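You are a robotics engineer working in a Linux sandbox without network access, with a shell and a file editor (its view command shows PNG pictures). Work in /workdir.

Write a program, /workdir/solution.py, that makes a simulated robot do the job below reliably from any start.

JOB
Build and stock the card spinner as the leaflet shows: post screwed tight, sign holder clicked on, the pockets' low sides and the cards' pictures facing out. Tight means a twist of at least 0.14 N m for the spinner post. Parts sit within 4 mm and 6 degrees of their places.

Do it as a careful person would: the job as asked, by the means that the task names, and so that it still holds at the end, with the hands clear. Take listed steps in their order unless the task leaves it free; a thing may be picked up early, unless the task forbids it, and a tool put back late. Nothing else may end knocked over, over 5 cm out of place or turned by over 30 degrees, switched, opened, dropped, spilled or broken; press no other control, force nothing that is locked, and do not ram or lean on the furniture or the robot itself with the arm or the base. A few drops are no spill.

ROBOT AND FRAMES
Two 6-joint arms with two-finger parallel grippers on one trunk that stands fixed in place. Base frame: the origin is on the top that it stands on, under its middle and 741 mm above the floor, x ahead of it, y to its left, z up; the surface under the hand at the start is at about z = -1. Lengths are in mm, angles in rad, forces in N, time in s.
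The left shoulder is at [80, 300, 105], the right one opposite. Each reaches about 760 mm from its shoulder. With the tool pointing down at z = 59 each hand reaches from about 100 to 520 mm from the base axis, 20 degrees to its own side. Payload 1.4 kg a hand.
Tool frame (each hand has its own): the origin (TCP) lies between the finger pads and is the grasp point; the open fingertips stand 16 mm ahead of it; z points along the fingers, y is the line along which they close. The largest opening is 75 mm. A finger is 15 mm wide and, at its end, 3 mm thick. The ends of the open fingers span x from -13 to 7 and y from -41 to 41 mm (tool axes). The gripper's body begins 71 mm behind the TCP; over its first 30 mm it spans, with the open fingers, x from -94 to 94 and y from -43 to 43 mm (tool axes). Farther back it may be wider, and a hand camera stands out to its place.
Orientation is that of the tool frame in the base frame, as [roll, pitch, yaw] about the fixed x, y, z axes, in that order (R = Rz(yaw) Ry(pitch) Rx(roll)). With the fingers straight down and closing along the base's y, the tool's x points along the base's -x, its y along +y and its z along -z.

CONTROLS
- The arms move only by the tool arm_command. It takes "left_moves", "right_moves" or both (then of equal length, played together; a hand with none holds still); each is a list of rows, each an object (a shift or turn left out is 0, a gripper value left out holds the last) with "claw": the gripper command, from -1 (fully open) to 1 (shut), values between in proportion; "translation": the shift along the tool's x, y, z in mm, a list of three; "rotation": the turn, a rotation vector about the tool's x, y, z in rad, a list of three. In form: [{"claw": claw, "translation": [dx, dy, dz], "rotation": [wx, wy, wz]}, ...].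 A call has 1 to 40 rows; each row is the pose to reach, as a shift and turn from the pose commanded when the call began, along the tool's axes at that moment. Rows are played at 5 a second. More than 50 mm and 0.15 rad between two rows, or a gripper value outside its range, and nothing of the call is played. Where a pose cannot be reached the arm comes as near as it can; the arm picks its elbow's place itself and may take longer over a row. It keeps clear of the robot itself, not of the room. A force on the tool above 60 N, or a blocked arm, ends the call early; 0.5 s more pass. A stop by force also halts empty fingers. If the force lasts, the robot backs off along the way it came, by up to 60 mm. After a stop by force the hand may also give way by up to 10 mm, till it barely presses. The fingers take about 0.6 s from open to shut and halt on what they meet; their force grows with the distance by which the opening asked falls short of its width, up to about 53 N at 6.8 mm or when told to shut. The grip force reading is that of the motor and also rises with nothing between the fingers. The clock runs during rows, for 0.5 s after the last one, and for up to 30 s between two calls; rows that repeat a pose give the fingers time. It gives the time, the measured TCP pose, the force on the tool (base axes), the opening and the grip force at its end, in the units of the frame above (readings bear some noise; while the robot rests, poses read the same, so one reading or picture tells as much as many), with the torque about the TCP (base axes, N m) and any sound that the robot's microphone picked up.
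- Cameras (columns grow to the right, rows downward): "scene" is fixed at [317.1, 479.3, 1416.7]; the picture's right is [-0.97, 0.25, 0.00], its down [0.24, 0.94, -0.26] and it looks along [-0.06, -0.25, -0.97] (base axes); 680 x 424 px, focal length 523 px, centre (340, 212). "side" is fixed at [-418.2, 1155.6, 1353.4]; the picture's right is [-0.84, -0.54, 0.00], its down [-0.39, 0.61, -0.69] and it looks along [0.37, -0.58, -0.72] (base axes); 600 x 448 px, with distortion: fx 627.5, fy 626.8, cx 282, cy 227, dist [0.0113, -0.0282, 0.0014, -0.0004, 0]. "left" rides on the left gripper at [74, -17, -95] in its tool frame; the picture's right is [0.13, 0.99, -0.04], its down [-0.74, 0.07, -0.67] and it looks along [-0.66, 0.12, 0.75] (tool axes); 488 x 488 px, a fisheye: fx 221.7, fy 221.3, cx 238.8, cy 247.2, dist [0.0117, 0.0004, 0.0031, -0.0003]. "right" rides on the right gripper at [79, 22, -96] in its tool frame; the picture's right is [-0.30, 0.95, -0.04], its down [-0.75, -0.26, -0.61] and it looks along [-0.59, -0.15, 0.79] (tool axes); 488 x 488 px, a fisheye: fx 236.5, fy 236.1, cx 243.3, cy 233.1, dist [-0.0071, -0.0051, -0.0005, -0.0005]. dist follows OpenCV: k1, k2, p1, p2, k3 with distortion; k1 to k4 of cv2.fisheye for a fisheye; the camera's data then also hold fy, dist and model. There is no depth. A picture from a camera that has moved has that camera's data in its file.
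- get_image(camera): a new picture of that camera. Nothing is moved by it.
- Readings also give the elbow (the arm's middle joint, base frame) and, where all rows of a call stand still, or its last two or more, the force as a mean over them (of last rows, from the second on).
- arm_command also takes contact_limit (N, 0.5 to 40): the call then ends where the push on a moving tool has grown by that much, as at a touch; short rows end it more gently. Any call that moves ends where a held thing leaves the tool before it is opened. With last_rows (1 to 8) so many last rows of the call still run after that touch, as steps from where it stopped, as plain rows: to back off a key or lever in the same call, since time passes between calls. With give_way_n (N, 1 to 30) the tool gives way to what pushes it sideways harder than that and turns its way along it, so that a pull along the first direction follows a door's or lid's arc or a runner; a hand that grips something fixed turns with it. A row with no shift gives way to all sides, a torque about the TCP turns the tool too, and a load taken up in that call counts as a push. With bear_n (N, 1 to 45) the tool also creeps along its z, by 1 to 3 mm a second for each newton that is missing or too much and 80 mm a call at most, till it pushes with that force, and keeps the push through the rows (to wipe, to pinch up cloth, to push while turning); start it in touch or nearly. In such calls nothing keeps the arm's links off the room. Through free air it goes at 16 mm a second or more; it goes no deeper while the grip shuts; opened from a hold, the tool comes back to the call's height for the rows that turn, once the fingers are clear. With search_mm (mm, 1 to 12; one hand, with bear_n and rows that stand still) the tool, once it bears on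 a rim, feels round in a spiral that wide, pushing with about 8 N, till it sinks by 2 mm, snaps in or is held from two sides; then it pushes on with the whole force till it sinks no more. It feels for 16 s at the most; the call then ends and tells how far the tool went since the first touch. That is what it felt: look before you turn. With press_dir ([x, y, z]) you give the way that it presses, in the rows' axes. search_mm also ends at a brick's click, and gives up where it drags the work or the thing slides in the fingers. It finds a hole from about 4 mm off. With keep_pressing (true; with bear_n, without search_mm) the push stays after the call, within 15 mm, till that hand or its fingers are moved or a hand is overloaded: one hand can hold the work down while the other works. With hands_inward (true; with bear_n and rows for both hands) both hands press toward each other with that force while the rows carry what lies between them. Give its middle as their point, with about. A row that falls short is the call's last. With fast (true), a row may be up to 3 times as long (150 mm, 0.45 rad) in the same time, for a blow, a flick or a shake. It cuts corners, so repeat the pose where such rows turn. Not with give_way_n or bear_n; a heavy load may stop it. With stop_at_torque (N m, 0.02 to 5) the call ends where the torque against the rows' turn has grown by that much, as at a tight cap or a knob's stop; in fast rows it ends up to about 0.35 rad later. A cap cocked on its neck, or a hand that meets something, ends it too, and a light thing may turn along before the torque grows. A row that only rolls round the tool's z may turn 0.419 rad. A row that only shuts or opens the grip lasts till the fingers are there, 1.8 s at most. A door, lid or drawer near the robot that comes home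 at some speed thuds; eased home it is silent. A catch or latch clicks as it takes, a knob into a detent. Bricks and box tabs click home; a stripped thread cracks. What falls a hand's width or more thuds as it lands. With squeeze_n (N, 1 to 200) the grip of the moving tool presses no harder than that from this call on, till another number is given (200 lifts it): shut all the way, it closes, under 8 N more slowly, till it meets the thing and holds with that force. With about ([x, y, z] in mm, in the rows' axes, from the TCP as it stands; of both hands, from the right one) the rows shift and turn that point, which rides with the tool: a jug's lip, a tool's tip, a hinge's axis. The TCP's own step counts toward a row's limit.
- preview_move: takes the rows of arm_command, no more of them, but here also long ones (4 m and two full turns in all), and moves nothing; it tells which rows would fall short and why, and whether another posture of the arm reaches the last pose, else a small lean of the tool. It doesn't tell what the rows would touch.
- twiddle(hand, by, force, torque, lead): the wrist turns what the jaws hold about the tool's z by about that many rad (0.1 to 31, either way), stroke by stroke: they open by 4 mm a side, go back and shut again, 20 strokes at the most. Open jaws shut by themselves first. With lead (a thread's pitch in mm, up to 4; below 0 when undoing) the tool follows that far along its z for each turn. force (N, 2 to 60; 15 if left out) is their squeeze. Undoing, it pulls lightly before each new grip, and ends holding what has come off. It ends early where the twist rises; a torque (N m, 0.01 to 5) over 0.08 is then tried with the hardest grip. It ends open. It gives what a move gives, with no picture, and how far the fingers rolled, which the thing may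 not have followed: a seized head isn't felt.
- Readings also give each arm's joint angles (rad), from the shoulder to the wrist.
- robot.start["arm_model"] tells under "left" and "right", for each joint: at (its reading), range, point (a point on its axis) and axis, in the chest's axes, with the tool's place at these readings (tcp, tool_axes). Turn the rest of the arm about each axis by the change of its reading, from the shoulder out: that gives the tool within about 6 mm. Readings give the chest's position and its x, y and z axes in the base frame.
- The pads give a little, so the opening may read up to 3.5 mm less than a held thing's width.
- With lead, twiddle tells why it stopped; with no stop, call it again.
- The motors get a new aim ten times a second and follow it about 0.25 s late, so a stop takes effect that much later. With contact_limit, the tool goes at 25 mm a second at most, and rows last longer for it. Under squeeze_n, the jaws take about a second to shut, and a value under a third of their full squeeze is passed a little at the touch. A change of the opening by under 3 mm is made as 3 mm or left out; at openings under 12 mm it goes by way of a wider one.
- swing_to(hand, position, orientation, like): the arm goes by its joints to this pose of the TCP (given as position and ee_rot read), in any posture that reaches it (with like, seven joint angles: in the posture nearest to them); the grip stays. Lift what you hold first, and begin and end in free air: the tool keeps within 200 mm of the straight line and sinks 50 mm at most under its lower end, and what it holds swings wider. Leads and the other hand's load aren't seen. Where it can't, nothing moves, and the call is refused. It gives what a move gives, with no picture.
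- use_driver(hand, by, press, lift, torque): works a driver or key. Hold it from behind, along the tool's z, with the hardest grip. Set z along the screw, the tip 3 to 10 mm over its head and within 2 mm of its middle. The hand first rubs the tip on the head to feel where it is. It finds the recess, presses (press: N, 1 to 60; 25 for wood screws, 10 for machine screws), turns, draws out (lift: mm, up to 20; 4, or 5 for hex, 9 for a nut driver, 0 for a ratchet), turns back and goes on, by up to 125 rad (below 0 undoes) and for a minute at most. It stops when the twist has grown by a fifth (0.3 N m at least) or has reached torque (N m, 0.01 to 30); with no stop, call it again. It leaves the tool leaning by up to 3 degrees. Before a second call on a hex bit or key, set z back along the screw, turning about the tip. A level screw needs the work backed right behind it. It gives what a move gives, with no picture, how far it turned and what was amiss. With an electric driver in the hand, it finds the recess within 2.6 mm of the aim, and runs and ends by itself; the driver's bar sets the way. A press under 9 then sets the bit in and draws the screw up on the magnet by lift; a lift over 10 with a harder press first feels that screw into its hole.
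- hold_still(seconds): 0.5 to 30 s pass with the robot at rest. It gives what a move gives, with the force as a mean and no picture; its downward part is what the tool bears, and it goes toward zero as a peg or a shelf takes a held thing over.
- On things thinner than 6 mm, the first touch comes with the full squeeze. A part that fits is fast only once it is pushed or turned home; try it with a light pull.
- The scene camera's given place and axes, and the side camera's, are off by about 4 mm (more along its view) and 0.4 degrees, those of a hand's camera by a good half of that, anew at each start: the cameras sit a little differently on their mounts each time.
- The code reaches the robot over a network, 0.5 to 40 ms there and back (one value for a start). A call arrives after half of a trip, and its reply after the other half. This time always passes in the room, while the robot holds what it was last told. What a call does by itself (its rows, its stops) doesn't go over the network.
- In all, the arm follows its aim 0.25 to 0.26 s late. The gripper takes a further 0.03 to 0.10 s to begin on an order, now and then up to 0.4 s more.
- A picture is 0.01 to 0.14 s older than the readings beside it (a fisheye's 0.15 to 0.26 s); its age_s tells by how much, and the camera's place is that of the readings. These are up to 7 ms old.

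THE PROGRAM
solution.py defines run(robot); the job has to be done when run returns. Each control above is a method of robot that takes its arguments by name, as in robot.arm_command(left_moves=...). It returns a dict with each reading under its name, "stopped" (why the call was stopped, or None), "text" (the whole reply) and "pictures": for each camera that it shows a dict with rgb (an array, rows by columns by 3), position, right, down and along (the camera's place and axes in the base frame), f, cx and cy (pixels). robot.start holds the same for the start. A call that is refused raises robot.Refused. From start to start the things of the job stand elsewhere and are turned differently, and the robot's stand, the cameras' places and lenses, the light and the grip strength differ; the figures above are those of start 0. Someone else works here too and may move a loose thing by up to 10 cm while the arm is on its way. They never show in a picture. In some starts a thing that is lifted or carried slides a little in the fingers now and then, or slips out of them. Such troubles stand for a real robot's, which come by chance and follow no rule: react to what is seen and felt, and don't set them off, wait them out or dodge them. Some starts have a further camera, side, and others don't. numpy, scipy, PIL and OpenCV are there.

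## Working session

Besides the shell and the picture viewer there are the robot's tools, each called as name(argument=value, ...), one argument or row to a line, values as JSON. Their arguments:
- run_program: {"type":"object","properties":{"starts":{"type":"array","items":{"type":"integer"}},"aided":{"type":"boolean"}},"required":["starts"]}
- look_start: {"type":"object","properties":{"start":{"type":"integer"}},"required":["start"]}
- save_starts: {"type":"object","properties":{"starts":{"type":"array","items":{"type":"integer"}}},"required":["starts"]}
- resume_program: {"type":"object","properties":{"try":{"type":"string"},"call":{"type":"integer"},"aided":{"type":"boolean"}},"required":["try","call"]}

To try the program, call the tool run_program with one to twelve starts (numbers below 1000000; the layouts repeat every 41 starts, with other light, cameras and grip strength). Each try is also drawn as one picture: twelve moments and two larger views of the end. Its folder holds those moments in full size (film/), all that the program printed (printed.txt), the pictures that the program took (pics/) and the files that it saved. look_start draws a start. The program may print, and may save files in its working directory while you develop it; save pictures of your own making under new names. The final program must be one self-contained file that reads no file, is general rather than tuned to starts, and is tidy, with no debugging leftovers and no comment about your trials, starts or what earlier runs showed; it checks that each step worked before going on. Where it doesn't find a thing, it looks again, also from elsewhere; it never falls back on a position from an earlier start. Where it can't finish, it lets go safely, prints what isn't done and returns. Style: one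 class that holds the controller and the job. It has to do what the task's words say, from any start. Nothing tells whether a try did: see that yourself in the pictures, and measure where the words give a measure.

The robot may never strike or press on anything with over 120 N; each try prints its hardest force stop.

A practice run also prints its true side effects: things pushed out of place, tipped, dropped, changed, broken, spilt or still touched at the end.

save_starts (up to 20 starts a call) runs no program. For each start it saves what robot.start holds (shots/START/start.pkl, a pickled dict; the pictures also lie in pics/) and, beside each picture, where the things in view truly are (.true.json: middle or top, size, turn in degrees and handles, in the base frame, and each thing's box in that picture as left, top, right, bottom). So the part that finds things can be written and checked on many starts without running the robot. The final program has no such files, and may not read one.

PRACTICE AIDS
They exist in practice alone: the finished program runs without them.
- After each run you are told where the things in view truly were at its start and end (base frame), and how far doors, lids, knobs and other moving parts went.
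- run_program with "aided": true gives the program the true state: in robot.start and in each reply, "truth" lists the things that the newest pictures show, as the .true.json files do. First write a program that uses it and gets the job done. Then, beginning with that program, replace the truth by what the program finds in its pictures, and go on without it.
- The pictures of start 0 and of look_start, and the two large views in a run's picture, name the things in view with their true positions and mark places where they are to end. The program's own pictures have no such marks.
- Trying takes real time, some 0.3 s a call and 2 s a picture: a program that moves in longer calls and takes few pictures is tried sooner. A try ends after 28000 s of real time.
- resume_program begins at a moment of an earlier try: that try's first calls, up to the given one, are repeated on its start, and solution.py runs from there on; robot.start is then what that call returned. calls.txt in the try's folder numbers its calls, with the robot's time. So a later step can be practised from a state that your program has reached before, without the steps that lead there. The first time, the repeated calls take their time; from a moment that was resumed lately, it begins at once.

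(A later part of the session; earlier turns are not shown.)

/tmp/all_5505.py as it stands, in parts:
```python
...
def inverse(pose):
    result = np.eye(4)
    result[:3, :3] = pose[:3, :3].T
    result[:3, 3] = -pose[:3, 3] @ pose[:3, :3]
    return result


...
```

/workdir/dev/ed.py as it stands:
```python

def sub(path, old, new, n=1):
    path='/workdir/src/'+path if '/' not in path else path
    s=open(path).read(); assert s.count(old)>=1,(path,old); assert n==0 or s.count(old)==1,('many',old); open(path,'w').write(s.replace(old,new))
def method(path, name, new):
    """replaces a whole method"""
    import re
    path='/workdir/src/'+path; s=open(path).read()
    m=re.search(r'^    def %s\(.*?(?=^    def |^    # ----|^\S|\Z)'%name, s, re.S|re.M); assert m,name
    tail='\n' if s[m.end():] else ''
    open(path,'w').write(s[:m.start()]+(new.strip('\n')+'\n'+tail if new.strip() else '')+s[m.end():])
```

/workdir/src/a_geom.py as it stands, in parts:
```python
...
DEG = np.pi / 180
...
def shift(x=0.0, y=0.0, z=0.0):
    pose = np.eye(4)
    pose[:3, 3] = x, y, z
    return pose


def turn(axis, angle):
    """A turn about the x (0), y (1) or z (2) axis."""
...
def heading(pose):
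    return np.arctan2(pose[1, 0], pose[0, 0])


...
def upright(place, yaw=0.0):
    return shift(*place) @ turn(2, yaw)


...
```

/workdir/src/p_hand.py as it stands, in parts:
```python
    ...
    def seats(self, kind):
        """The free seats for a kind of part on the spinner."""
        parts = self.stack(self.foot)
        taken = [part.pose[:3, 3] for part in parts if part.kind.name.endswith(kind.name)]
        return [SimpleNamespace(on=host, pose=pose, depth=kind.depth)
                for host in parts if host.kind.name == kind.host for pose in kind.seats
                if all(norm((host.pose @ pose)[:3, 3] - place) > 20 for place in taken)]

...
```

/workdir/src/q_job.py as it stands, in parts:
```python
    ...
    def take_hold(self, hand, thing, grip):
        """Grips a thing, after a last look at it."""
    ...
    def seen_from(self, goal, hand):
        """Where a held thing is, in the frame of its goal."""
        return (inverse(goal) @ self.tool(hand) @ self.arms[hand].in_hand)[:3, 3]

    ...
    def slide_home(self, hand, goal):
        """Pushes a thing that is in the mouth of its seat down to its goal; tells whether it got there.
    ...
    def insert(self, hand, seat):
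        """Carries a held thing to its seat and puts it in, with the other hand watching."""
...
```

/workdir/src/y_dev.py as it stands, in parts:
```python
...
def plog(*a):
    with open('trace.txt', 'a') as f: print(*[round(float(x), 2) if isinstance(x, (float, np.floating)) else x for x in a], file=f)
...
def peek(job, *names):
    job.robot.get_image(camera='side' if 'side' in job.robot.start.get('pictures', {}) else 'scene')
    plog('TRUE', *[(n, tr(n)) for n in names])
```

```bash
cd /workdir && cat src/c_fit.py src/y_dev.py build.sh exp/e10.py
```

```text
# ---------------------------------------------------------------------------- fitting

def pixels_of(view, points):
    return project(view.lens, apply(inverse(view.pose), points))


def sample(image, pixels):
    """The image's values at an array of pixels."""
    flat = pixels.reshape(-1, 2).astype(np.float32)
    rows = np.resize(flat, (len(flat) // 512 + 1, 512, 2))
    values = cv2.remap(image, rows, None, cv2.INTER_LINEAR)
    return values.reshape(-1, *image.shape[2:])[:len(flat)].reshape(pixels.shape[:-1] + image.shape[2:])


def prepare(view):
    """Adds to a view the tones that edges are sought in, and where it shows anything."""
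    view.tones = cv2.GaussianBlur(np.log(view.rgb.astype(np.float32) + 30), (0, 0), 0.6)
    rows, columns = np.indices(view.rgb.shape[:2])
    off_centre = norm(np.dstack([columns, rows]) - view.lens.centre)
    lit = np.percentile(off_centre[cv2.medianBlur(view.rgb, 5).max(2) > 25], 99.9) - 9
    view.shown = cv2.erode(np.float32(off_centre < lit), np.ones((7, 7)), borderValue=0)
    return view


def in_sight(view, points, bodies):
    seen = sample(view.shown, pixels_of(view, points)) > 0.5
    seen[seen] = ~hidden(points[seen], view.pose[:3, 3], view.robot + bodies)
    return seen


def distinct_edges(view, shape, pose, bodies):
    """The visible outline of a posed shape, less the creases that blur into its silhouette."""
    eye = view.pose[:3, 3]
    edges = moved(pose, outline(shape, apply(inverse(pose), eye)))
    edges = edges[in_sight(view, edges[:, :3], bodies + [(shape, pose)])]
    sights = edges[:, :3] - eye
    across = unit(np.cross(sights, edges[:, 3:]))

    def flanked(by):
        return np.all([hidden(eye + 2 * (sights + side * by * across), eye, [(shape, pose)])
                       for side in (-1, 1)], 0)

    return edges[~flanked(0.3) | flanked(2.2 * norm(sights)[:, None] / view.lens.focal[0])]


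def find_edges(view, shape, pose, bodies, span):
    """The picture's strongest edges within a span (mm) across the outline of a posed shape.

    For each point of the outline it gives the point, its shift in the picture per mm that it
    moves, and the edges' offsets (pixels) and strengths."""
    edges = distinct_edges(view, shape, pose, bodies)
    pixels = pixels_of(view, edges[:, :3])
    slopes = pixels_of(view, edges[:, None, :3] + np.eye(3)) - pixels[:, None]
    along = unit(np.einsum("ni,nij->nj", edges[:, 3:], slopes))
    across = along[:, ::-1] * [1, -1]
    slopes = np.einsum("nij,nj->ni", slopes, across)
    reach = min(3 + np.ceil(span * norm(slopes).max(initial=0)), 30)
    steps = np.arange(-reach - 1, reach + 1.1, 0.5)
    lines = pixels[:, None] + steps[:, None] * across[:, None]
    tones = sum(sample(view.tones, lines + side * along[:, None]) for side in (-1, 0, 1)) / 3
    change = tones[:, 2:] - tones[:, :-2]
    grey = change.mean(2)
    change = np.hypot(grey, 1.5 * norm(change - grey[..., None]))
    before, at, after = change[:, :-2], change[:, 1:-1], change[:, 2:]
    peaks = at * (at > before) * (at >= after) * (sample(view.shown, lines[:, 2:-2]) > 0.5)
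    offsets = steps[2:-2] + np.clip(0.25 * (after - before) / (2 * at - before - after + 1e-9), -1, 1)
    strengths = peaks ** 2 / (peaks ** 2 + 0.035 ** 2)
    best = np.argsort(-strengths * (1 - 0.3 * abs(offsets) / reach), axis=1)[:, :5]
    return (edges[:, :3], slopes, np.take_along_axis(offsets, best, 1),
            np.take_along_axis(strengths, best, 1))


def fit(views, shape, pose, spread, bodies=(), pivot=None, within=np.inf):
    """Moves a shape onto its edges in the views.

    The spread tells how far it may shift and turn, in the frame of the pivot (its own, if none is
    given), and grow; only edges within a distance of the pivot count. The result holds the pose,
    the growth, and the share of the outline that lies on edges."""
    spread, total, rng = np.maximum(spread, 1e-6), np.zeros(7), np.random.default_rng(0)
    start, bodies = pose if pivot is None else pivot, list(bodies)
    axes, local = start[:3, :3], inverse(start) @ pose
    span = 2 * (spread[:3].max() + spread[3:].max() * shape.reach / 2)
    for width in (1.0, 0.4, 0.15, 0.0, 0.0):
        found = [find_edges(view, shape, pose, bodies, width * span + abs(total[6]) * shape.reach)
                 for view in views]
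        found = [np.concatenate(each) for each in zip(*found)]
        points, slopes, offsets, strengths = (each[norm(found[0] - start[:3, 3]) < within] for each in found)
        levers, slopes = (points - apply(start, total[:3])) @ axes, slopes @ axes
        jacobian = np.hstack([slopes, np.cross(levers, slopes), (levers * slopes).sum(1)[:, None]])
        offsets = offsets - jacobian[:, 6:] * total[6]
        blur = np.maximum(0.8, 0.3 * width * norm(jacobian * spread))[:, None]
        step = np.zeros(7)
        if width:
            some = rng.permutation(len(points))[:500]
            tries = np.vstack([step, rng.normal(size=(500, 7)) * spread * width])
            misses = ((tries @ jacobian[some].T)[..., None] - offsets[some]) / blur[some]
            scores = (strengths[some] / (1 + misses ** 2)).max(2).sum(1)
            step = tries[np.argmax(scores * (1 - 0.004 * norm((total + tries) / spread) ** 2))]
        for tolerance in np.geomspace(1.3, 0.7, 6):
            misses = offsets - (jacobian @ step)[:, None]
            weights = strengths * np.exp(-0.5 * (misses / (tolerance * blur)) ** 2)
            share = weights.max(1).sum() / (len(points) + 1)
            weights *= strengths / (weights.sum(1)[:, None] + 0.15) / (2 * blur) ** 2
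            normal = jacobian.T * weights.sum(1) @ jacobian + np.diag(spread ** -2)
            step = step + np.linalg.solve(normal, jacobian.T @ (weights * misses).sum(1)
                                          - (total + step) / spread ** 2)
        total = total + step
        pose = start @ to_pose(total) @ local
    return SimpleNamespace(pose=pose, growth=total[6], share=share, count=len(points), change=total)


# ---------------------------------------------------------------------------- finding

def ramp(values, zero, one):
    return np.clip((values - zero) / (one - zero), 0, 1)


def colour_map(view, colour):
    """How well each pixel has a colour, with the hand's own dark grey fingers as the standard."""
    rgb = cv2.GaussianBlur(view.rgb.astype(np.float32), (0, 0), 0.8) + 2
    tones = np.log(rgb / sample(rgb, view.finger_pixels).mean(0))
    light, red, blue = tones.mean(2), tones[..., 0] - tones[..., 1], tones[..., 2] - tones[..., 1]
    if colour == "pink":
        return ramp(red, 0.18, 0.3) * ramp(blue, 0.03, 0.12)
    if colour == "teal":
        return ramp(red, -0.32, -0.48)
    if colour == "brass":
        return ramp(blue, -0.35, -0.6) * ramp(red, 0.08, 0.22)
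    grey = ramp(np.hypot(red, blue - 0.03), 0.15, 0.08)
    grey = grey * ramp(light, 0.5, 0.85) if colour == "white" else grey
    return cv2.morphologyEx(grey, cv2.MORPH_CLOSE, np.ones((5, 5)))


def unhidden(view):
    """Where a view shows the room and not the robot."""
    if not hasattr(view, "room"):
        rows, columns = np.mgrid[2:view.shown.shape[0]:4, 2:view.shown.shape[1]:4]
        far = apply(view.pose, 900 * sight_lines(view.lens, np.c_[columns.ravel(), rows.ravel()]))
        free = np.float32(~hidden(far, view.pose[:3, 3], view.robot)).reshape(rows.shape)
        view.room = view.shown * cv2.resize(cv2.erode(free, np.ones((3, 3))), view.shown.shape[::-1])
    return view.room


def colour_agreement(views, colour, points):
    """How far the views agree that points have a colour."""
    votes, voters = 0.0, 0.4
    for view in views:
        pixels = pixels_of(view, points)
        weight = sample(unhidden(view), pixels) * np.minimum(400 / norm(points - view.pose[:3, 3]), 1) ** 2
        votes, voters = votes + weight * sample(colour_map(view, colour), pixels), voters + weight
    return np.float32(votes / voters)


def likely_poses(views, kind, bodies, centre, extent):
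    """Poses where a kind's section has its colour and the space around has not, and how clearly."""
    cell, section = 3.0, kind.section
    xs, ys = (np.arange(centre[i] - extent[i], centre[i] + extent[i], cell) for i in (0, 1))
    points = np.dstack(np.meshgrid(xs, ys, centre[2] + section.middle[2], indexing="ij"))
    agreement = colour_agreement(views, kind.colour, points) ** 2
    steps = cell * np.arange(-int(section.reach / cell) - 10, int(section.reach / cell) + 11)
    around = np.dstack(np.meshgrid(steps, steps, section.middle[2], indexing="ij"))

    def mean_over(region):
        return cv2.filter2D(agreement, -1, region / region.sum())

    responses = []
    for yaw in kind.yaws:
        local = apply(turn(2, -yaw), around)
        distance = distance_to(section, local)
        sides = [mean_over((abs(distance - 22) < 6) & (side * local[..., i] > 0))
                 for i in (0, 1) for side in (-1, 1)]
        responses.append(mean_over(distance < 2) - np.max(sides, 0) - 0.5 * np.mean(sides, 0))
    response, poses = np.max(responses, 0), []
    least = max(0.4 * response.max(), 0.03)
    while response.max() > least and len(poses) < 5:
        best = np.unravel_index(response.argmax(), response.shape)
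        if all(distance_to(shape, apply(inverse(pose), points[best])) > 4 for shape, pose in bodies):
            yaw = kind.yaws[np.argmax([each[best] for each in responses])]
            poses.append((upright(np.r_[points[best][:2], centre[2]], yaw), response[best]))
        response[norm(points - points[best]) < max(0.3 * section.reach, 20)] = 0
    return poses


def point_cloud(views, matches):
    """Places of the room that matched features agree on."""
    i, j, here, there = matches
    cameras = np.array([view.pose for view in views])
    a, b = (np.einsum("nij,nj->ni", cameras[k, :3, :3], ways) for k, ways in ((i, here), (j, there)))
    normal, between = np.cross(a, b), cameras[j, :3, 3] - cameras[i, :3, 3]
    depths = (np.cross(between, b) * normal).sum(1) / (norm(normal) ** 2 + 1e-9)
    good = (abs(sight_line_misses(cameras, matches)[0]) < 0.004) & (norm(normal) > 0.15) & (depths > 80)
    for index, view in enumerate(views):
        good[i == index] &= sample(unhidden(view), project(view.lens, here[i == index])) > 0.5
    points = (cameras[i, :3, 3] + depths[:, None] * a)[good]
    return points[KDTree(points).query(points, k=[4])[0][:, 0] < 8]


def print_seen(view, patch, bodies):
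    """How much of a flat patch (a grid of points) a view shows, and how dark its fine print is."""
    seen = in_sight(view, patch.reshape(-1, 3), bodies).reshape(patch.shape[:2])
    seen = cv2.erode(np.uint8(seen), np.ones((7, 7))) > 0
    marks = cv2.morphologyEx(sample(view.tones, pixels_of(view, patch)).mean(2), cv2.MORPH_BLACKHAT, np.ones((7, 1)))
    return seen.mean(), np.percentile(marks[seen], 90) if seen.any() else 0.0


import pickle, sys, traceback
np.set_printoptions(precision=2, suppress=True, linewidth=200)
DEV = SimpleNamespace(log=[], views=[], calls=0, truth={}, extra=[], n=0, miss=[])
def plog(*a):
    with open('trace.txt', 'a') as f: print(*[round(float(x), 2) if isinstance(x, (float, np.floating)) else x for x in a], file=f)
def dev_call(self, h, n):
    d = self.reply; a = self.arms[h]; f = sys._getframe(1); names = []
    while f and len(names) < 3:
        if f.f_code.co_name not in ('play',): names.append(f.f_code.co_name)
        f = f.f_back
    ex = [l for l in d['text'].split('\n') if not l.startswith(('left_', 'right_', 'time_s', 'chest', 'left joints', 'right joints'))]
    tag = '<'.join(names[:2])
    if tag != 'glide<settle' or ex: plog(' ', DEV.calls, h[0], tag, n, self.tool(h)[:3, 3].round(1), 'lag', (a.read[:3, 3] - forward(h, a.aim)[:3, 3]).round(1), 'F', np.round(d[h + '_force']).astype(int), 'Tz', d[h + '_torque'][2], 'gap', d[h + '_finger_gap'], d[h + '_grip_force'], 't', d['time_s'], *ex)
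    DEV.log.append((tag, h, a.aim.copy(), a.joints.copy(), {k: v for k, v in d.items() if k not in ('pictures', 'truth')}))
def dev_view(self, v):
    self.situate(v); v.call = DEV.calls; v.truth = DEV.truth; DEV.views.append(SimpleNamespace(**{k: getattr(v, k) for k in ('hand', 'lens', 'mount', 'joints', 'stance', 'pose', 'call', 'truth')}))
TRUE_NAMES = {'foot': 'spinner foot', 'bearing': 'thrust bearing', 'turntable': 'spinner turntable', 'post': 'spinner post', 'holder': 'sign holder', 'sign': 'oval sign', 'pocket': 'card pocket', 'card': 'sleeved greeting', 'stocked card': 'sleeved greeting'}
def dev_err(kind, pose, truth=None):
    c = apply(pose, kind.shape.middle); T = [t for t in (truth or DEV.truth or []) if t['name'] == TRUE_NAMES.get(kind.name)]
    if not T: return ''
    t = min(T, key=lambda t: norm(c - t['centre']))
    y = {'pocket': 360, 'card': 360, 'sign': 180, 'turntable': 72}.get(kind.name)
    return 'err %s' % (c - t['centre']).round(1) + (' yaw %.0f' % wrap(heading(pose) / DEG + 90 - t['yaw'], y) if y else '') + ' tilt %.1f/%s' % (lean(pose) / DEG, t['tilt'])
def dev_fit(self, thing, views, spread, found, pivot):
    b = max(found, key=lambda f: f.share)
    plog('fit', len(DEV.extra), thing.kind.name, [v.call for v in views] if len(views) < 5 else len(views), 'share', np.array([f.share for f in found]), b.count, 'd', (b.change[:6] * [1, 1, 1, 57, 57, 57]).round(1), dev_err(thing.kind, b.pose, [t for v in views[:4] for t in v.truth or []]))
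    DEV.extra.append(dict(name=thing.kind.name, calls=[v.call for v in views], spread=spread, pivot=pivot, start=thing.pose, pose=b.pose, size=self.size, others=[(t.kind.name, t.pose) for t in self.things if t is not thing]))
def dev_world(job):
    T = [t for v in DEV.views[-14:] for t in v.truth or []]
    for t in job.things: plog('  world', t.kind.name, t.pose[:3, 3].round(1), round(heading(t.pose) / DEG), dev_err(t.kind, t.pose, T))
def dev_state(job, tag):
    plog('STATE', tag, DEV.calls)
    pickle.dump({k: v for k, v in vars(job).items() if k not in ('robot', 'reply')}, open('state_%s.pkl' % tag, 'wb'))
def dev_load(job, blob, calls):
    import base64, lzma; fresh = job.arms
    vars(job).update(pickle.loads(lzma.decompress(base64.b64decode(blob)))); DEV.calls = calls
    job.kinds = kit(job.size)
    for h, a in job.arms.items(): vars(a).update({**vars(fresh[h]), **vars(a)})
    job.note(job.robot.start)
    for t in job.things: t.kind = job.kinds[t.kind]; t.pose = to_pose(to_vector(t.pose)); t.home = getattr(t, 'home', job.root(t) is job.foot)
class Spy:
    def __init__(self, robot): self.r = robot; self.start = robot.start; self.Refused = robot.Refused
    def __getattr__(self, name):
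        def f(**k):
            r = getattr(self.r, name)(**k); DEV.calls += 1
            if name == 'get_image': DEV.truth = r.get('truth')
            return r
        return f
def dev_save(job):
    keep = ('hand', 'lens', 'mount', 'joints', 'stance', 'pose', 'call', 'truth')
    pickle.dump(dict(log=DEV.log, extra=DEV.extra, views=[{k: getattr(v, k) for k in keep} for v in DEV.views], err={h: a.error for h, a in job.arms.items()}), open('log.pkl', 'wb'))
def run(robot):
    job = SpinnerJob(Spy(robot))
    try: experiment(job)
    except Exception: plog(traceback.format_exc()); print(traceback.format_exc().splitlines()[-1]); dev_state(job, 'fail'); dev_save(job); [job.look(h) for h in HANDS]
    dev_save(job)
def tr(name):
    return [(t['centre'], t['yaw'], t['tilt']) for t in DEV.truth or [] if t['name'] == TRUE_NAMES[name]]
def peek(job, *names):
    job.robot.get_image(camera='side' if 'side' in job.robot.start.get('pictures', {}) else 'scene')
    plog('TRUE', *[(n, tr(n)) for n in names])
#!/bin/bash
# build.sh experiment.py [run state] -> dev build ; build.sh -> final build
cd /workdir
if [ -n "$2" ]; then python3 dev/embed.py $2 $3; else echo > exp/blob.py; fi
if [ -n "$1" ]; then cat src/[a-w]_*.py src/y_dev.py exp/blob.py "$1" > solution.py; else cat src/[a-x]_*.py | grep -v '#D$' > solution.py; fi
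python3 -m py_compile solution.py
def experiment(job):
    job.survey(); dev_world(job); dev_state(job, 'survey'); job.build()
```

```bash
cd /workdir && dev/tt 031 "MISHAP|Stopping|ROCK|PRESS|LEVEL" 170 | head -80; cat dev/t24.py
```

```text
131:LEVEL 1.13 -0.17 1.01 0.05 0.73 0.25 1. -0.28
153:LEVEL 5.76 0.47 0.56 0. 0.77 0.01 0.55 0.03
165:LEVEL 0.9 -0.16 0.58 0.3 0.4 0.3 0.56 -0.04
165:MISHAP the holder is no longer where it was call 1105
168:LEVEL 0.87 -0.1 0.97 -0.08 0.63 0.19 0.85 -0.14
168:PRESS 12 -0.42 0.22 -0.9 {snap}
175:LEVEL 0.49 -0.17 0.62 0.07 -0.05 0.08 0.53 0.03
180:LEVEL 0.97 0.04 0.99 0.08 0.9 0.32 1.05 0.04
186:LEVEL 0.97 -0.21 0.82 -0.19 0.77 0.16 0.81 0.03
186:PRESS 30 -0.09 -1.22 2.25 set
186:PRESS 18 -0.57 -3.89 -5.57 {snap}
191:LEVEL 0.59 -0.08 0.62 0.07 0.55 -0.14 0.52 0.05
191:ROCK 38.09 0.02 1.82 36.68
191:ROCK 18.62 0.82 1.45 17.48
191:MISHAP there is no way for the post call 226
192:LEVEL 1.22 0.03 0.92 0.3 0.67 0.36 0.66 0.36
192:PRESS 39 -3.72 -4.64 -13.11 {snap}
198:LEVEL 1.05 0.04 1.01 0.34 0.89 0.1 0.94 0.13
200:LEVEL 0.99 0.14 0.93 0.15 0.83 -0.03 0.87 0.31
200:MISHAP the bearing is not between the fingers call 117
200:ROCK 6.39 -0.04 0.66 7.28
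200:MISHAP there is no way for the pocket call 675
200:MISHAP there is no way for the pocket call 684
200:MISHAP there is no way for the pocket call 693
200:MISHAP there is no way for the pocket call 761
200:MISHAP there is no way for the pocket call 834
204:LEVEL 1.59 -0.44 1.14 0.12 0.26 0.57 1.37 -0.11
204:ROCK 30.75 -1.68 0.85 29.48
204:ROCK 28.46 -1.68 1.24 27.27
from world import *
for s in [int(x) for x in sys.argv[2:]]:
    job=fullworld(s)
    R=np.random.default_rng(int(sys.argv[1])+s)
    for h in HANDS: job.arms[h].error=arm_error(h,np.r_[R.normal(size=6)*[.3,.3,.4,3,1.5,1.5]*DEG,np.zeros(9)])
    for t in job.pockets+job.cards: t.pose=t.pose@turn(2,np.pi*(R.random()<.3))
    out='%2d %d%d '%(s,job.arms['left'].aim[0]*10,-job.arms['right'].aim[0]*10);t=time.time()
    try:
      for L in([job.bearing],[job.turntable],[job.post],job.pockets,job.cards,[job.holder],[job.sign]):
        for k in range(25):
            W=[x for x in L if not any(x is y for y in job.stack(job.foot))]
            if not W: break
            m=job.next_move(W)
            if m.cost==np.inf: raise RuntimeError('STUCK')
            if m.spin:
                h,part,g,steps=job.plan_spin(m.spin);job.relocate(job.turntable,job.turntable.pose@turn(2,steps[-1]));out+='(%s%d%s)'%('c'*(part.kind.name=='card'),round(steps[-1]/DEG),'' if abs(steps[-1]-m.spin)<.01 else '/%d'%round(m.spin/DEG));continue
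            m.thing.pose=m.seat.on.pose@m.seat.pose;m.thing.on=m.seat.on
            if m.seat.on.kind.name=='pocket': m.thing.kind=job.kinds['stocked card']
            out+='%s%.0f%s'%(m.hand[0],m.cost,'>'+m.seat.on.kind.name if m.seat.on.kind.name in('rack','board') else '')
        out+='|'
    except RuntimeError as e: out+=str(e)
    print(out,int(time.time()-t),flush=True)
```

```bash
cd /workdir && dev/seg 031_start204 128 166 190
```

```text
 134 l enter 2 244 397.2 101.5 lag -0.7 1.1 -1.5 F -1 2 -3 gap 33.8 34.6
 135 l enter 2 244.3 396.9 100 lag -0.8 1.5 0 F 0 1 0 gap 33.8 35.1
 136 l enter 2 244.3 397.3 98.1 lag -0.5 1.2 1.1 F 0 0 0 gap 33.8 35.3
 137 l enter 2 244 397 94.8 lag -0.7 0.9 0.8 F 0 0 -1 gap 33.8 34.3
 138 l enter 2 244.1 396.8 91.5 lag -1.1 1.3 0.5 F 1 1 0 gap 33.8 35.1
 139 l enter 2 244 396.7 88.8 lag -0.9 0.4 0.8 F 0 1 -1 gap 33.8 35.3
 140 l enter 2 244.7 397.6 85.4 lag -0.6 1.6 0.4 F 1 0 0 gap 33.8 35
 141 l enter 2 245.3 398.1 82.2 lag 0.6 1.5 0.2 F 0 1 -1 gap 33.8 35.1
 142 l enter 2 244.3 397.3 78 lag -0.3 0.6 -1 F 0 0 1 gap 33.8 35.3
 143 l enter 2 244.2 397.2 78 lag -0.6 0.8 2 F 0 2 2 gap 33.8 35.4
 144 l enter 2 244.1 397.1 74.1 lag -0.9 1.3 1.1 F 0 0 2 gap 33.8 34.7
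PECK bearing 0.2 0.6 -0 -0.1 40.9 aim 39.18 mouth 49.07
 145 l slide_home 4 244.2 397 73 lag -0.7 0.8 5.3 F -1 2 4 gap 34.6 5.4
 146 l slide_home 2 244 397 69.2 lag -0.9 0.8 2.7 F 0 0 3 gap 34.2 4.7
 147 l slide_home 2 244.4 397.1 64.7 lag -0.3 0.5 1.9 F 0 0 3 gap 34.2 3.8
 148 l slide_home 2 244.3 396.9 59.1 lag -0.6 0.8 0.9 F -1 0 2 gap 34.2 3.4
 149 l slide_home 4 244.8 397.1 53.7 lag -0.1 0.8 1 F 1 0 2 gap 33.8 2.2
 150 l slide_home 4 244.8 396.6 48.9 lag -0.1 0.4 1.5 F 0 1 -1 gap 33.1 4.7 stopped in row 3 left hand: the held thing left the tool; the commanded pose is now the measured one
 151 l aim_afresh<glide 0 244.8 396.6 48.8 lag -0 0.1 -0.1 F 0 1 0 gap 33.1 5.2
 152 l slide_home 4 244.8 396.8 43.7 lag -0.2 0.9 1.3 F 1 2 2 gap 32.7 3.8
 153 l slide_home 2 244.6 397.2 39.3 lag -0.5 1.4 2.1 F -2 1 3 gap 31.9 5.4
 154 l slide_home 2 244.6 397.2 35.6 lag -0.3 1.2 2.8 F 2 -1 3 gap 31.5 2.9
HOME 0.5 0.4 2.3 2.11
 155 l let_go<carry_out 1 244.7 397.2 35.2 lag -0.4 1.3 2.4 F -2 -1 1 gap 31.5 2.9
 156 l let_go<carry_out 1 244.7 397.6 35.3 lag -0 0.6 0.9 F 2 0 0 gap 31.5 2.8
 157 l move_fingers<let_go 4 244.6 397.5 35.3 lag -0.1 0.5 0.9 F 1 0 0 gap 52.4 0.1
 158 l let_go 5 244.9 397.3 54 lag -0.3 0.5 -2.3 F -1 0 -1 gap 52.4 0.1
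stack 160 162 0.51 0.49 0.51 312 moved 0.1 0.2 0.1 -0 err -3.4 0.8 0.3 tilt 0.0/0
 anchor left 0.51 311 -0 0 -0.3
 anchor left 0.28 160 0.3 0.1 -0.2
 anchor right 0.52 322 -1.2 0.4 2.1
 anchor right 0.4 133 0 -0.1 -0 
stack own err -3.6 0.6 0.7 tilt 0.0/0 anchor
fit 29 bearing 160 162 share 0.26 121 d -0.2 0.5 -0.2 -0.2 -0.1 0 err -3.5 1.1 -39.7 tilt 0.2/3
fit 30 bearing 160 162 share 0.21 0.17 0.15 0.19 0.33 0.59 0.64 0.64 0.62 0.43 0.27 0.25 0.22 113 d -0.4 0.3 -0.9 0 0.9 0 err -3.7 1 -0.4 tilt 0.9/3
DONE bearing 0.64 113 0.64 -0.4 0.3 39.1 0 0.9 0 err -3.6 0.6 -39.5 tilt 0.0/3 set
 163 l follow<travel 2 243.4 396.2 89.4 lag -0.6 -1.5 -3.9 F 0 0 -2 gap 52.4 0.1
stack 165 0.65 0.65 321 moved -0.3 0.3 -0.1 0 err -3.9 0.9 0.7 tilt 0.0/0
 settle -1.5 0.6 -0.3 -0.4 0.6 -0.3 bias -1.5 0.6 -0.3
```

```bash
cd /workdir && dev/seg 031_start204 166 260 150 | grep -v "anchor\|^stack" | head -70; echo; ls tries 2>/dev/null | tail -3; ls; D=$(ls -d */031_start198 2>/dev/null); echo $D; cat $D/printed.txt; tail -20 $D/trace.txt | cut -c1-220
```

```text
 168 l take_hold 4 242 396.9 78 lag -0.3 -1.2 1.6 F 1 0 0 gap 52.4 0
 settle 1.4 1 -1.1 -1 -0.7 -0.3 -0.2 -0.7 0.3 bias -0.8 1.2 -1.6
 172 l move_fingers<take_hold 4 242.9 398.6 71.7 lag -0.1 -0 0.6 F 0 0 1 gap 33.1 36.1
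 173 l slide_home 5 242.6 398.9 68.3 lag 0.5 -0.2 5.2 F 0 -1 5 gap 33.8 5.9
 174 l slide_home 2 242.6 399 65.7 lag 0.4 -0.1 6 F 0 0 4 gap 33.8 6.5
 175 l slide_home 2 242.4 399.4 63.7 lag 0.2 0.3 6.6 F 0 -1 6 gap 33.8 5.8
 176 l slide_home 2 242.5 399.4 63.4 lag 0.7 -0.3 8.3 F -1 1 10 gap 33.8 5.9
 177 l slide_home 2 242.2 399.5 63.4 lag 0.1 0.3 8.6 F 0 0 9 gap 33.8 5.5
 178 l slide_home 16 242 399.8 62.1 lag 0.2 -0.1 1.3 F 0 -2 1 gap 33.1 38.6
ROCK 30.75 -1.68 0.85 29.48
 179 l slide_home 4 241.7 399.9 61.3 lag -0.4 0.8 6.5 F -1 -1 10 gap 33.8 6.2
 180 l slide_home 2 241.9 399.7 61.1 lag -0.2 0.5 8.4 F -1 1 13 gap 33.8 5.9
 181 l slide_home 16 242.1 400.2 59.9 lag 0.3 0.3 1.4 F 0 -3 0 gap 33.1 39
ROCK 28.46 -1.68 1.24 27.27
 182 l slide_home 4 241.7 399.6 58.5 lag -0.5 0.5 6 F -1 -1 12 gap 33.8 6.1
 183 l slide_home 2 241.3 400.1 48.4 lag -1 1.2 -1.5 F 0 1 4 gap 33.4 4.7
 184 l slide_home 5 239.2 400.8 35.5 lag -2.7 1.1 -4.3 F 0 -2 2 gap 31.5 5.5 stopped in row 5 left hand: the held thing left the tool; the commanded p
 185 l aim_afresh<glide 0 240.4 401 35.7 lag 1.1 0.3 0.2 F -1 0 1 gap 31.9 6.5
 186 l slide_home 4 240.2 401.1 29.3 lag -1.8 1.6 0.2 F 0 2 9 gap 31.2 4.4
HOME -3.9 1.1 -3.4 7.5
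 187 l let_go<carry_out 3 241 400.4 30 lag -1.3 1.4 0.9 F -2 0 2 gap 31.2 3.9
 188 l let_go<carry_out 1 240.9 400.5 30 lag -0.3 0.2 0.3 F 0 0 2 gap 31.2 3.9
 189 l move_fingers<let_go 4 240.9 400.5 30.1 lag -0.4 0.4 0.4 F 0 1 2 gap 52.1 0
 190 l let_go 5 240.2 400.5 47.2 lag -0.1 -0.7 -2.6 F 0 -1 -1 gap 52.1 0.1
fit 31 bearing 192 194 share 0.29 114 d -0.1 -0.1 0.7 -0 0.1 0 err -3.8 1.5 -33.8 tilt 0.1/3
fit 32 bearing 192 194 share 0.26 0.21 0.28 0.33 0.35 0.59 0.59 0.57 0.34 0.23 0.24 0.27 0.25 118 d -0.3 -0.7 -0.7 -0.2 0.6 0 err -4.2 1 -0.2 tilt 0.7
DONE bearing 0.59 118 0.59 -0.3 -0.7 34.3 -0.2 0.6 0 err -3.7 1.5 -34.5 tilt 0.0/3 set
 195 l follow<travel 2 241.3 397.5 87.6 lag -1.4 -1.2 -0.8 F 0 0 -1 gap 52.1 0
 settle 0.7 0.1 -1.2 bias 0 0 0
 199 l take_hold 4 242.5 397.3 72.2 lag -0.5 0.1 1.4 F -2 -2 -1 gap 52.1 0.1
 settle -0.3 0.2 -1.8 bias 0 0 0
 201 l move_fingers<take_hold 4 243.1 398.3 67.3 lag 0.5 0.4 0.5 F -1 1 2 gap 33.4 35.7
 202 l slide_home 4 243.3 397.7 66.6 lag 0.1 -0.3 6.3 F -1 0 4 gap 33.8 5.9
 203 l slide_home 2 243.1 398.1 62.5 lag -0.1 0.2 2.9 F 0 0 4 gap 33.8 5.4
 204 l slide_home 2 243 397.9 59.3 lag -0.1 -0.1 3.8 F 0 0 3 gap 33.8 5.7
 205 l slide_home 2 243.4 398.1 55.6 lag 0.2 0.2 3.3 F -2 -2 4 gap 33.8 7.2
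 206 l slide_home 2 243.3 398 51.9 lag 0.2 -0.1 3.3 F 0 2 4 gap 33.8 5.8
 207 l slide_home 2 243.1 398.1 46.6 lag -0.1 0.2 1.7 F 0 0 3 gap 33.4 3.8
 208 l slide_home 4 243.3 398.1 40.4 lag 0.2 -0 0.7 F 0 0 2 gap 32.7 6.1
 209 l slide_home 4 243.2 397.8 33.6 lag 0 -0.1 0.2 F -1 0 2 gap 31.9 1.8
HOME 0.4 -0.3 0.5 2.5
 210 l let_go<carry_out 1 243.9 397.7 33.3 lag 1 -0.9 -0.1 F 0 1 0 gap 31.9 1.5
 211 l let_go<carry_out 1 243.6 398 33.1 lag 0 0.1 -0.2 F 1 0 1 gap 31.9 1.4
 212 l move_fingers<let_go 4 243.6 397.9 33.1 lag -0.1 0.1 -0.2 F 0 0 0 gap 52.8 0
 213 l let_go 5 243.2 398 51.5 lag -0.2 -0.1 -2.5 F 0 0 0 gap 52.8 0.1
fit 33 bearing 215 217 share 0.31 120 d -0.3 0.5 0.2 0.1 -0.1 0 err -4.3 1.1 -34.7 tilt 0.1/3
fit 34 bearing 215 217 share 0.27 0.24 0.22 0.31 0.33 0.68 0.68 0.66 0.4 0.3 0.27 0.24 0.24 113 d -0.8 0.3 3.4 0.1 0.9 0 err -4.8 1.2 -1.4 tilt 0.9/3
DONE bearing 0.68 113 0.68 -0.8 0.3 33.4 0.1 0.9 0 err -4.3 0.6 -34.9 tilt 0.0/3 set
 218 l follow<travel 25 170.8 446 309 lag 2.1 -1 -1.3 F 1 -2 -2 gap 52.8 0
 219 r follow<travel 21 238.6 -297.5 306.9 lag -0.4 -1.4 6.5 F 0 2 -2 gap 74.9 0.1
STATE bearing1 219
RuntimeError: a part does not go home

STATE fail 219

__pycache__
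build.sh
dev
exp
pics
runs
shots
solution.py
src
start0
runs/031_start198
Stopping: no hand can take the bearing to its place.
Not done: the bearing on the foot, the turntable on the bearing, the post screwed tight, the pockets in their slots, the cards in the pockets, the holder clicked on, the sign in its holder.
  world pocket [ 221.8 -183.6    5.9] -1 err [-2.2  1.4 -4.3] yaw 0 tilt 0.0/0
  world pocket [ 264.1 -184.2    6.6] -1 err [-2.9  1.8 -3.5] yaw 0 tilt 0.0/0
  world pocket [ 306.6 -185.     6.7] -1 err [-2.4  2.  -3.5] yaw 0 tilt 0.0/0
  world pocket [ 349.1 -185.5    6.7] -1 err [-2.9  1.5 -3.4] yaw -0 tilt 0.0/0
  world pocket [ 391.3 -186.6    5.9] -3 err [-2.7  1.4 -4.3] yaw 0 tilt 0.0/0
  world card [ 219.3 -287.1    5.6] 179 err [-2.7  1.  -3.7] yaw -0 tilt 3.1/4
  world card [ 262.3 -287.5    5.6] 179 err [-2.3  1.5 -3.6] yaw 0 tilt 2.8/3
  world card [ 305.7 -289.8    5.9] 179 err [-1.5  1.2 -3.5] yaw -0 tilt 4.3/4
  world card [ 345.9 -289.1    5.2] 179 err [-2.8  1.9 -4. ] yaw -0 tilt 1.8/3
  world card [ 390.3 -289.8    6.3] 179 err [-2.   2.3 -3.1] yaw -0 tilt 3.5/4
STATE survey 113
Traceback (most recent call last):
  File "solution.py", line 1858, in build
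    self.mount(parts)
    ~~~~~~~~~~^^^^^^^
  File "solution.py", line 1810, in mount
    raise RuntimeError(f"no hand can take the {waiting[0].kind.name} to its place")
RuntimeError: no hand can take the bearing to its place

STATE fail 113
```

```bash
cd /workdir && dev/tt 031 "MOVE (bearing|turntable)|ROCK|PECK (bearing|turntable)|DONE (bearing|turntable)" 120 | head -90; cat exp/e9.py | head -20; cat dev/embed.py
```

```text
131:MOVE bearing left 0.02 to foot pitch 0 0. 0. 11. call 110 t 191.6
131:PECK bearing -0.7 -0.2 1.4 0.8 38. aim 36.5 mouth 46.88
131:DONE bearing 0.69 84 0.46 0.8 -0. -3.1 0.5 0.1 -0. err -4.5 2.6 -1. tilt 0.0/0 set
131:MOVE turntable left 0 to foot pitch 0 0. 0. 24. call 161 t 290.1
131:PECK turntable 0.6 0.3 0.1 -0.2 27.5 aim 27.65 mouth 38.04
131:DONE turntable 0.82 803 0.82 0.1 -0.2 0.1 -0.2 0. 0.2 err -4.9 1. -2.9 yaw -0 tilt 0.0/0 set
153:MOVE bearing left 0 to foot pitch 0 0. 0. 11. call 110 t 197.4
153:PECK bearing 0.1 -0.8 0.4 0.5 40.9 aim 39.07 mouth 48.98
153:DONE bearing 0.65 76 0.38 0.2 -0.4 -2.9 0.1 0.4 -0. err -4.4 0.1 0.2 tilt 0.0/0 set
153:MOVE turntable left 0.2 to foot pitch -16 0. 0. 25. call 170 t 317.9
153:PECK turntable 0.1 0.3 0.4 2.2 33.5 aim 29.83 mouth 39.74
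153:DONE turntable 0.79 711 0.79 1.3 -0. -0.1 0. -3. -1. err -5.2 -0.3 -1.8 yaw 1 tilt 0.0/0 set
165:MOVE bearing left 0.37 to foot pitch 24 0. 0. 11. call 110 t 187.6
165:PECK bearing 0.6 0.7 -0.8 -0.4 45.1 aim 42.75 mouth 51.98
165:DONE bearing 0.35 121 0.39 0. 0. 0.7 -1.1 0.5 -0. err -3. -1.5 -2.4 tilt 0.0/0 set
165:MOVE turntable left 0.38 to foot pitch 32 0. 0. 27. call 163 t 290.3
165:PECK turntable 0.2 -0.1 -0.8 0.3 33.3 aim 32.94 mouth 42.17
165:DONE turntable 0.72 877 0.72 0.1 -0. 0.1 -0.1 -0. 0.2 err -2.4 -1.1 -3. yaw -0 tilt 0.0/0 set
168:MOVE bearing left 0.73 to foot pitch 32 0. 0. 11. call 113 t 195.9
168:PECK bearing 0.4 -0.7 0.8 0. 37.4 aim 38.73 mouth 46.25
168:DONE bearing 0.62 127 0.41 0.1 -0.2 -0.1 -0.3 0.1 -0. err -1.2 1.3 -2.3 tilt 0.0/0 set
168:MOVE turntable left 0.7 to foot pitch 40 0. 0. 24. call 160 t 296.6
168:PECK turntable -0.4 1.0 0.8 -0.6 29.9 aim 27 mouth 37.53
168:DONE turntable 0.73 760 0.73 0.1 0. 0. -0. 0.2 -0.3 err -2.4 0.4 -3.3 yaw 1 tilt 0.0/0 set
175:MOVE bearing left 0.55 to foot pitch 8 0. 0. 11. call 110 t 191.7
175:PECK bearing 0.1 -0.0 0.5 -0.1 45.3 aim 41.6 mouth 51.04
175:DONE bearing 0.72 85 0.39 0.4 -0.4 -1. 0.6 0.7 0. err -2.6 0.3 -4.2 tilt 0.0/0 set
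175:MOVE turntable left 0.13 to foot pitch -8 0. 0. 26. call 162 t 293.1
175:PECK turntable 0.5 0.1 -0.2 0.3 33. aim 31.97 mouth 41.41
175:DONE turntable 0.83 826 0.83 -0.1 0.3 0.1 0.2 0. -0. err -2.4 0.7 -4.9 yaw -0 tilt 0.0/0 set
180:MOVE bearing left 0.16 to foot pitch -8 0. 0. 11. call 107 t 188.1
180:PECK bearing -0.5 -0.0 -0.9 0.2 44.9 aim 42.8 mouth 52.02
180:DONE bearing 0.56 114 0.44 -0.1 0.1 -0.2 0.1 -0.1 0. err -3.8 0.7 -4.3 tilt 0.0/0 set
180:MOVE turntable left 0.38 to foot pitch 32 0. 0. 27. call 161 t 297.5
180:PECK turntable -0.2 0.7 -1. 0.3 35.6 aim 32.98 mouth 42.21
180:DONE turntable 0.77 883 0.77 0.1 0. 0.2 -0.1 0. 0.3 err -4.7 1. -5.1 yaw 0 tilt 0.0/0 set
186:MOVE bearing right 0.88 to foot pitch 32 0. 0. 11. call 110 t 190.2
186:PECK bearing 0.5 0.3 0.3 -0.2 42.3 aim 39.81 mouth 49.58
186:DONE bearing 0.42 132 0.47 0.2 -0.6 0.3 0.2 -0.6 -0. err -2.9 -2.2 -1.2 tilt 0.0/0 set
186:MOVE turntable left 0.86 to foot pitch 40 0. 0. 26. call 163 t 299.3
186:PECK turntable 0.2 0.6 -2.1 1.6 37.6 aim 39.45 mouth 40.23
186:PECK turntable -0.2 0.3 -0.8 -1.2 31.8 aim 33.45 mouth 40.23
186:DONE turntable 0.74 875 0.74 0. 0. -0. -0.1 -0.1 -0. err -2.3 -2.7 -3.5 yaw 0 tilt 0.0/0 set
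191:MOVE bearing left 0.47 to foot pitch 32 0. 0. 11. call 113 t 198.1
191:PECK bearing -0.7 -0.5 1. 1. 40.3 aim 36.29 mouth 46.71
191:ROCK 38.09 0.02 1.82 36.68
191:ROCK 18.62 0.82 1.45 17.48
191:DONE bearing 0.56 131 0.48 0.1 -0.2 0.6 0.7 -0.7 -0. err -0.7 -3.6 -5.1 tilt 0.0/0 set
191:MOVE turntable left 0.43 to foot pitch 32 0. 0. 24. call 166 t 303.6
191:PECK turntable -0.4 -0.9 0.6 -0.6 28.6 aim 27.47 mouth 37.9
191:DONE turntable 0.77 822 0.77 -0.4 0.1 0.3 -0. 0.6 -0. err -1.8 -3.7 -3.7 yaw -0 tilt 0.0/1 set
192:MOVE bearing right 0.8 to foot pitch 24 0. 0. 11. call 110 t 194.6
192:PECK bearing 0.0 0.4 -0.1 0.5 42.4 aim 41.53 mouth 50.99
192:DONE bearing 0.48 128 0.4 0.3 -0.1 0.1 -0.1 0.7 0. err -2.6 -4.6 -1.6 tilt 0.0/0 set
192:MOVE turntable left 0.81 to foot pitch 40 0. 0. 26. call 166 t 313.2
192:PECK turntable 0.1 0.7 -0.4 1.2 36. aim 34.91 mouth 41.37
192:DONE turntable 0.72 835 0.72 0.2 -0.1 -0.1 -0.1 -0.1 0.3 err -3.6 -5.6 -2.2 yaw -1 tilt 0.0/0 set
200:MOVE bearing left 0.36 to foot pitch -8 0. 0. 11. call 107 t 190.7
200:MOVE bearing left 0.43 to foot pitch -8 0. 0. 11. call 156 t 304.5
200:PECK bearing 0.4 1.0 -0.2 0.5 40.8 aim 40.44 mouth 50.1
200:DONE bearing 0.84 85 0.67 -0. 0.3 -1.4 -0.1 -0.3 0. err -3.9 0.4 0.4 tilt 0.0/0 set
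200:MOVE turntable left 0 to foot pitch 0 0. 0. 26. call 206 t 375.4
200:PECK turntable 0.4 -0.7 0.5 0.7 31.9 aim 30.99 mouth 40.64
200:ROCK 6.39 -0.04 0.66 7.28
200:DONE turntable 0.82 783 0.82 -0.2 -0. 0.1 -0. 0.2 0.1 err -4.1 -0.1 -0.4 yaw 0 tilt 0.0/0 set
204:MOVE bearing left 0.01 to foot pitch 0 0. 0. 11. call 107 t 183.5
204:PECK bearing 0.2 0.6 -0. -0.1 40.9 aim 39.18 mouth 49.07
204:DONE bearing 0.64 113 0.64 -0.4 0.3 39.1 0. 0.9 0. err -3.6 0.6 -39.5 tilt 0.0/3 set
204:ROCK 30.75 -1.68 0.85 29.48
204:ROCK 28.46 -1.68 1.24 27.27
204:DONE bearing 0.59 118 0.59 -0.3 -0.7 34.3 -0.2 0.6 0. err -3.7 1.5 -34.5 tilt 0.0/3 set
204:DONE bearing 0.68 113 0.68 -0.8 0.3 33.4 0.1 0.9 0. err -4.3 0.6 -34.9 tilt 0.0/3 set
def experiment(job):
    restore(job); z = job.size; job.post.on = job.foot
    job.board = SimpleNamespace(kind=SimpleNamespace(name="board"), pose=shift(300, 472, 4), on=None)
    job.build()
import sys,pickle,lzma,base64,glob,re
run=glob.glob('/workdir/runs/'+sys.argv[1])[0];tag=sys.argv[2]
d=pickle.load(open(f'{run}/state_{tag}.pkl','rb'))
import numpy as np
from scipy.spatial import KDTree
d.pop('kinds')
for t in d['things']: t.kind=t.kind.name
d['clutter']=KDTree(np.unique((d['clutter'].data/8).round(),axis=0)*8)
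call=[int(l.split()[2]) for l in open(run+'/trace.txt') if l.startswith('STATE '+tag+' ')][-1]
open('/workdir/exp/blob.py','w').write('def restore(job): dev_load(job, %r, %d)\n'%(base64.b64encode(lzma.compress(pickle.dumps(d))),call))
print(run.split('/')[-1],'call',call)
```

```bash
cd /workdir && python3 - <<'E'
import sys; sys.path.insert(0,'/workdir/dev')
from ed import *
method('q_job.py','slide_home','''    def slide_home(self, hand, goal):
        """Pushes a thing that is in the mouth of its seat down to its goal; tells whether it got there.
        On the spindle it is held lightly, and twisted to and fro where it jams."""
        arm = self.arms[hand]
        height, press, on_spindle = self.seen_from(goal, hand)[2], -arm.load, arm.held.kind.on_spindle
        grip, lightly = inverse(arm.in_hand), {"squeeze_n": 14} if on_spindle else {}
        while press < 9:
            self.glide(hand, [goal @ shift(z=max(height - 7, -2)) @ grip], 20, press=press, **lightly)
            before, height = height, self.seen_from(goal, hand)[2]
            if height < 2.5 and press > 2:
                break
            if on_spindle and before - height < 3 and height > 4:
                tools = [goal @ shift(z=height) @ turn(2, angle * DEG) @ grip for angle in (8, -8, 0)]
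                self.glide(hand, tools, squeeze_n=arm.held.kind.squeeze)
                plog('ROCK', height, self.seen_from(goal, hand))  #D
            press += 2.5 * (before - height < 2 or height < 2.5)
        plog('HOME', self.seen_from(goal, hand).round(1), press)  #D
        return height < 3 + 2 * (arm.held is self.holder)
''')
E
cat > exp/e11.py <<'E'
def experiment(job):
    restore(job); b = job.bearing; h = 'left'; arm = job.arms[h]
    peek(job, 'bearing')
    job.take_hold(h, b, inverse(arm.in_hand)); peek(job, 'bearing')
    goal = upright((job.foot.pose @ b.kind.seats[0])[:3, 3], heading(b.pose))
    g = job.glide
    def glide(*a, **k):
        r = g(*a, **k); peek(job, 'bearing'); return r
    job.glide = glide
    job.slide_home(h, goal)
E
./build.sh exp/e11.py 031_start204 bearing1
```

```text
031_start204 call 219
```

resume_program(
  try="031_start204",
  call=219,
  aided=true,
)

```text
start 204: the program ran to its end; ended at 405 s after 39 calls; force stops 0; side effects: sp bearing is still touched; picture: runs/033_start204/film.png
truly, at the start (base frame, mm): thrust bearing middle [49.0, 505.0, 8.0], turned -131.0 degrees; spinner turntable middle [70.0, 656.0, 21.0], turned 165.0 degrees; oval sign middle [194.0, 572.0, 33.0], turned -59.0 degrees; card pocket middle [146.0, 147.0, 35.0], turned 106.0 degrees; sleeved greeting middle [178.0, 47.0, 66.0], turned -74.0 degrees; card pocket middle [188.0, 158.0, 35.0], turned 106.0 degrees; sleeved greeting middle [219.0, 59.0, 66.0], turned -74.0 degrees; card pocket middle [229.0, 170.0, 35.0], turned -73.0 degrees; sleeved greeting middle [261.0, 70.0, 66.0], turned -74.0 degrees; card pocket middle [270.0, 182.0, 35.0], turned 106.0 degrees; sleeved greeting middle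 [302.0, 82.0, 66.0], turned -74.0 degrees; card pocket middle [312.0, 194.0, 35.0], turned 106.0 degrees; sleeved greeting middle [343.0, 94.0, 66.0], turned -74.0 degrees; spinner post middle [123.0, 553.0, 57.0], turned 46.0 degrees; sign holder middle [97.0, 524.0, 17.0], turned 11.0 degrees; card spinner leaflet middle [446.0, 366.0, 128.0], turned -82.0 degrees
truly, at the end (base frame, mm): thrust bearing middle [247.0, 396.0, 38.0], turned -151.0 degrees; spinner turntable middle [70.0, 656.0, 21.0], turned 165.0 degrees; oval sign middle [194.0, 572.0, 33.0], turned -59.0 degrees; card pocket middle [146.0, 147.0, 35.0], turned 106.0 degrees; sleeved greeting middle [178.0, 47.0, 66.0], turned -74.0 degrees; card pocket middle [188.0, 158.0, 35.0], turned 106.0 degrees; sleeved greeting middle [219.0, 59.0, 66.0], turned -74.0 degrees; card pocket middle [229.0, 170.0, 35.0], turned -73.0 degrees; sleeved greeting middle [261.0, 70.0, 66.0], turned -74.0 degrees; card pocket middle [270.0, 182.0, 35.0], turned 106.0 degrees; sleeved greeting middle [302.0, 82.0, 66.0], turned -74.0 degrees; card pocket middle [312.0, 194.0, 35.0], turned 106.0 degrees; sleeved greeting middle [343.0, 94.0, 66.0], turned -74.0 degrees; spinner post middle [123.0, 553.0, 57.0], turned 46.0 degrees; sign holder middle [97.0, 524.0, 17.0], turned 11.0 degrees; spinner foot middle [247.0, 396.0, 35.0], turned -109.0 degrees
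```

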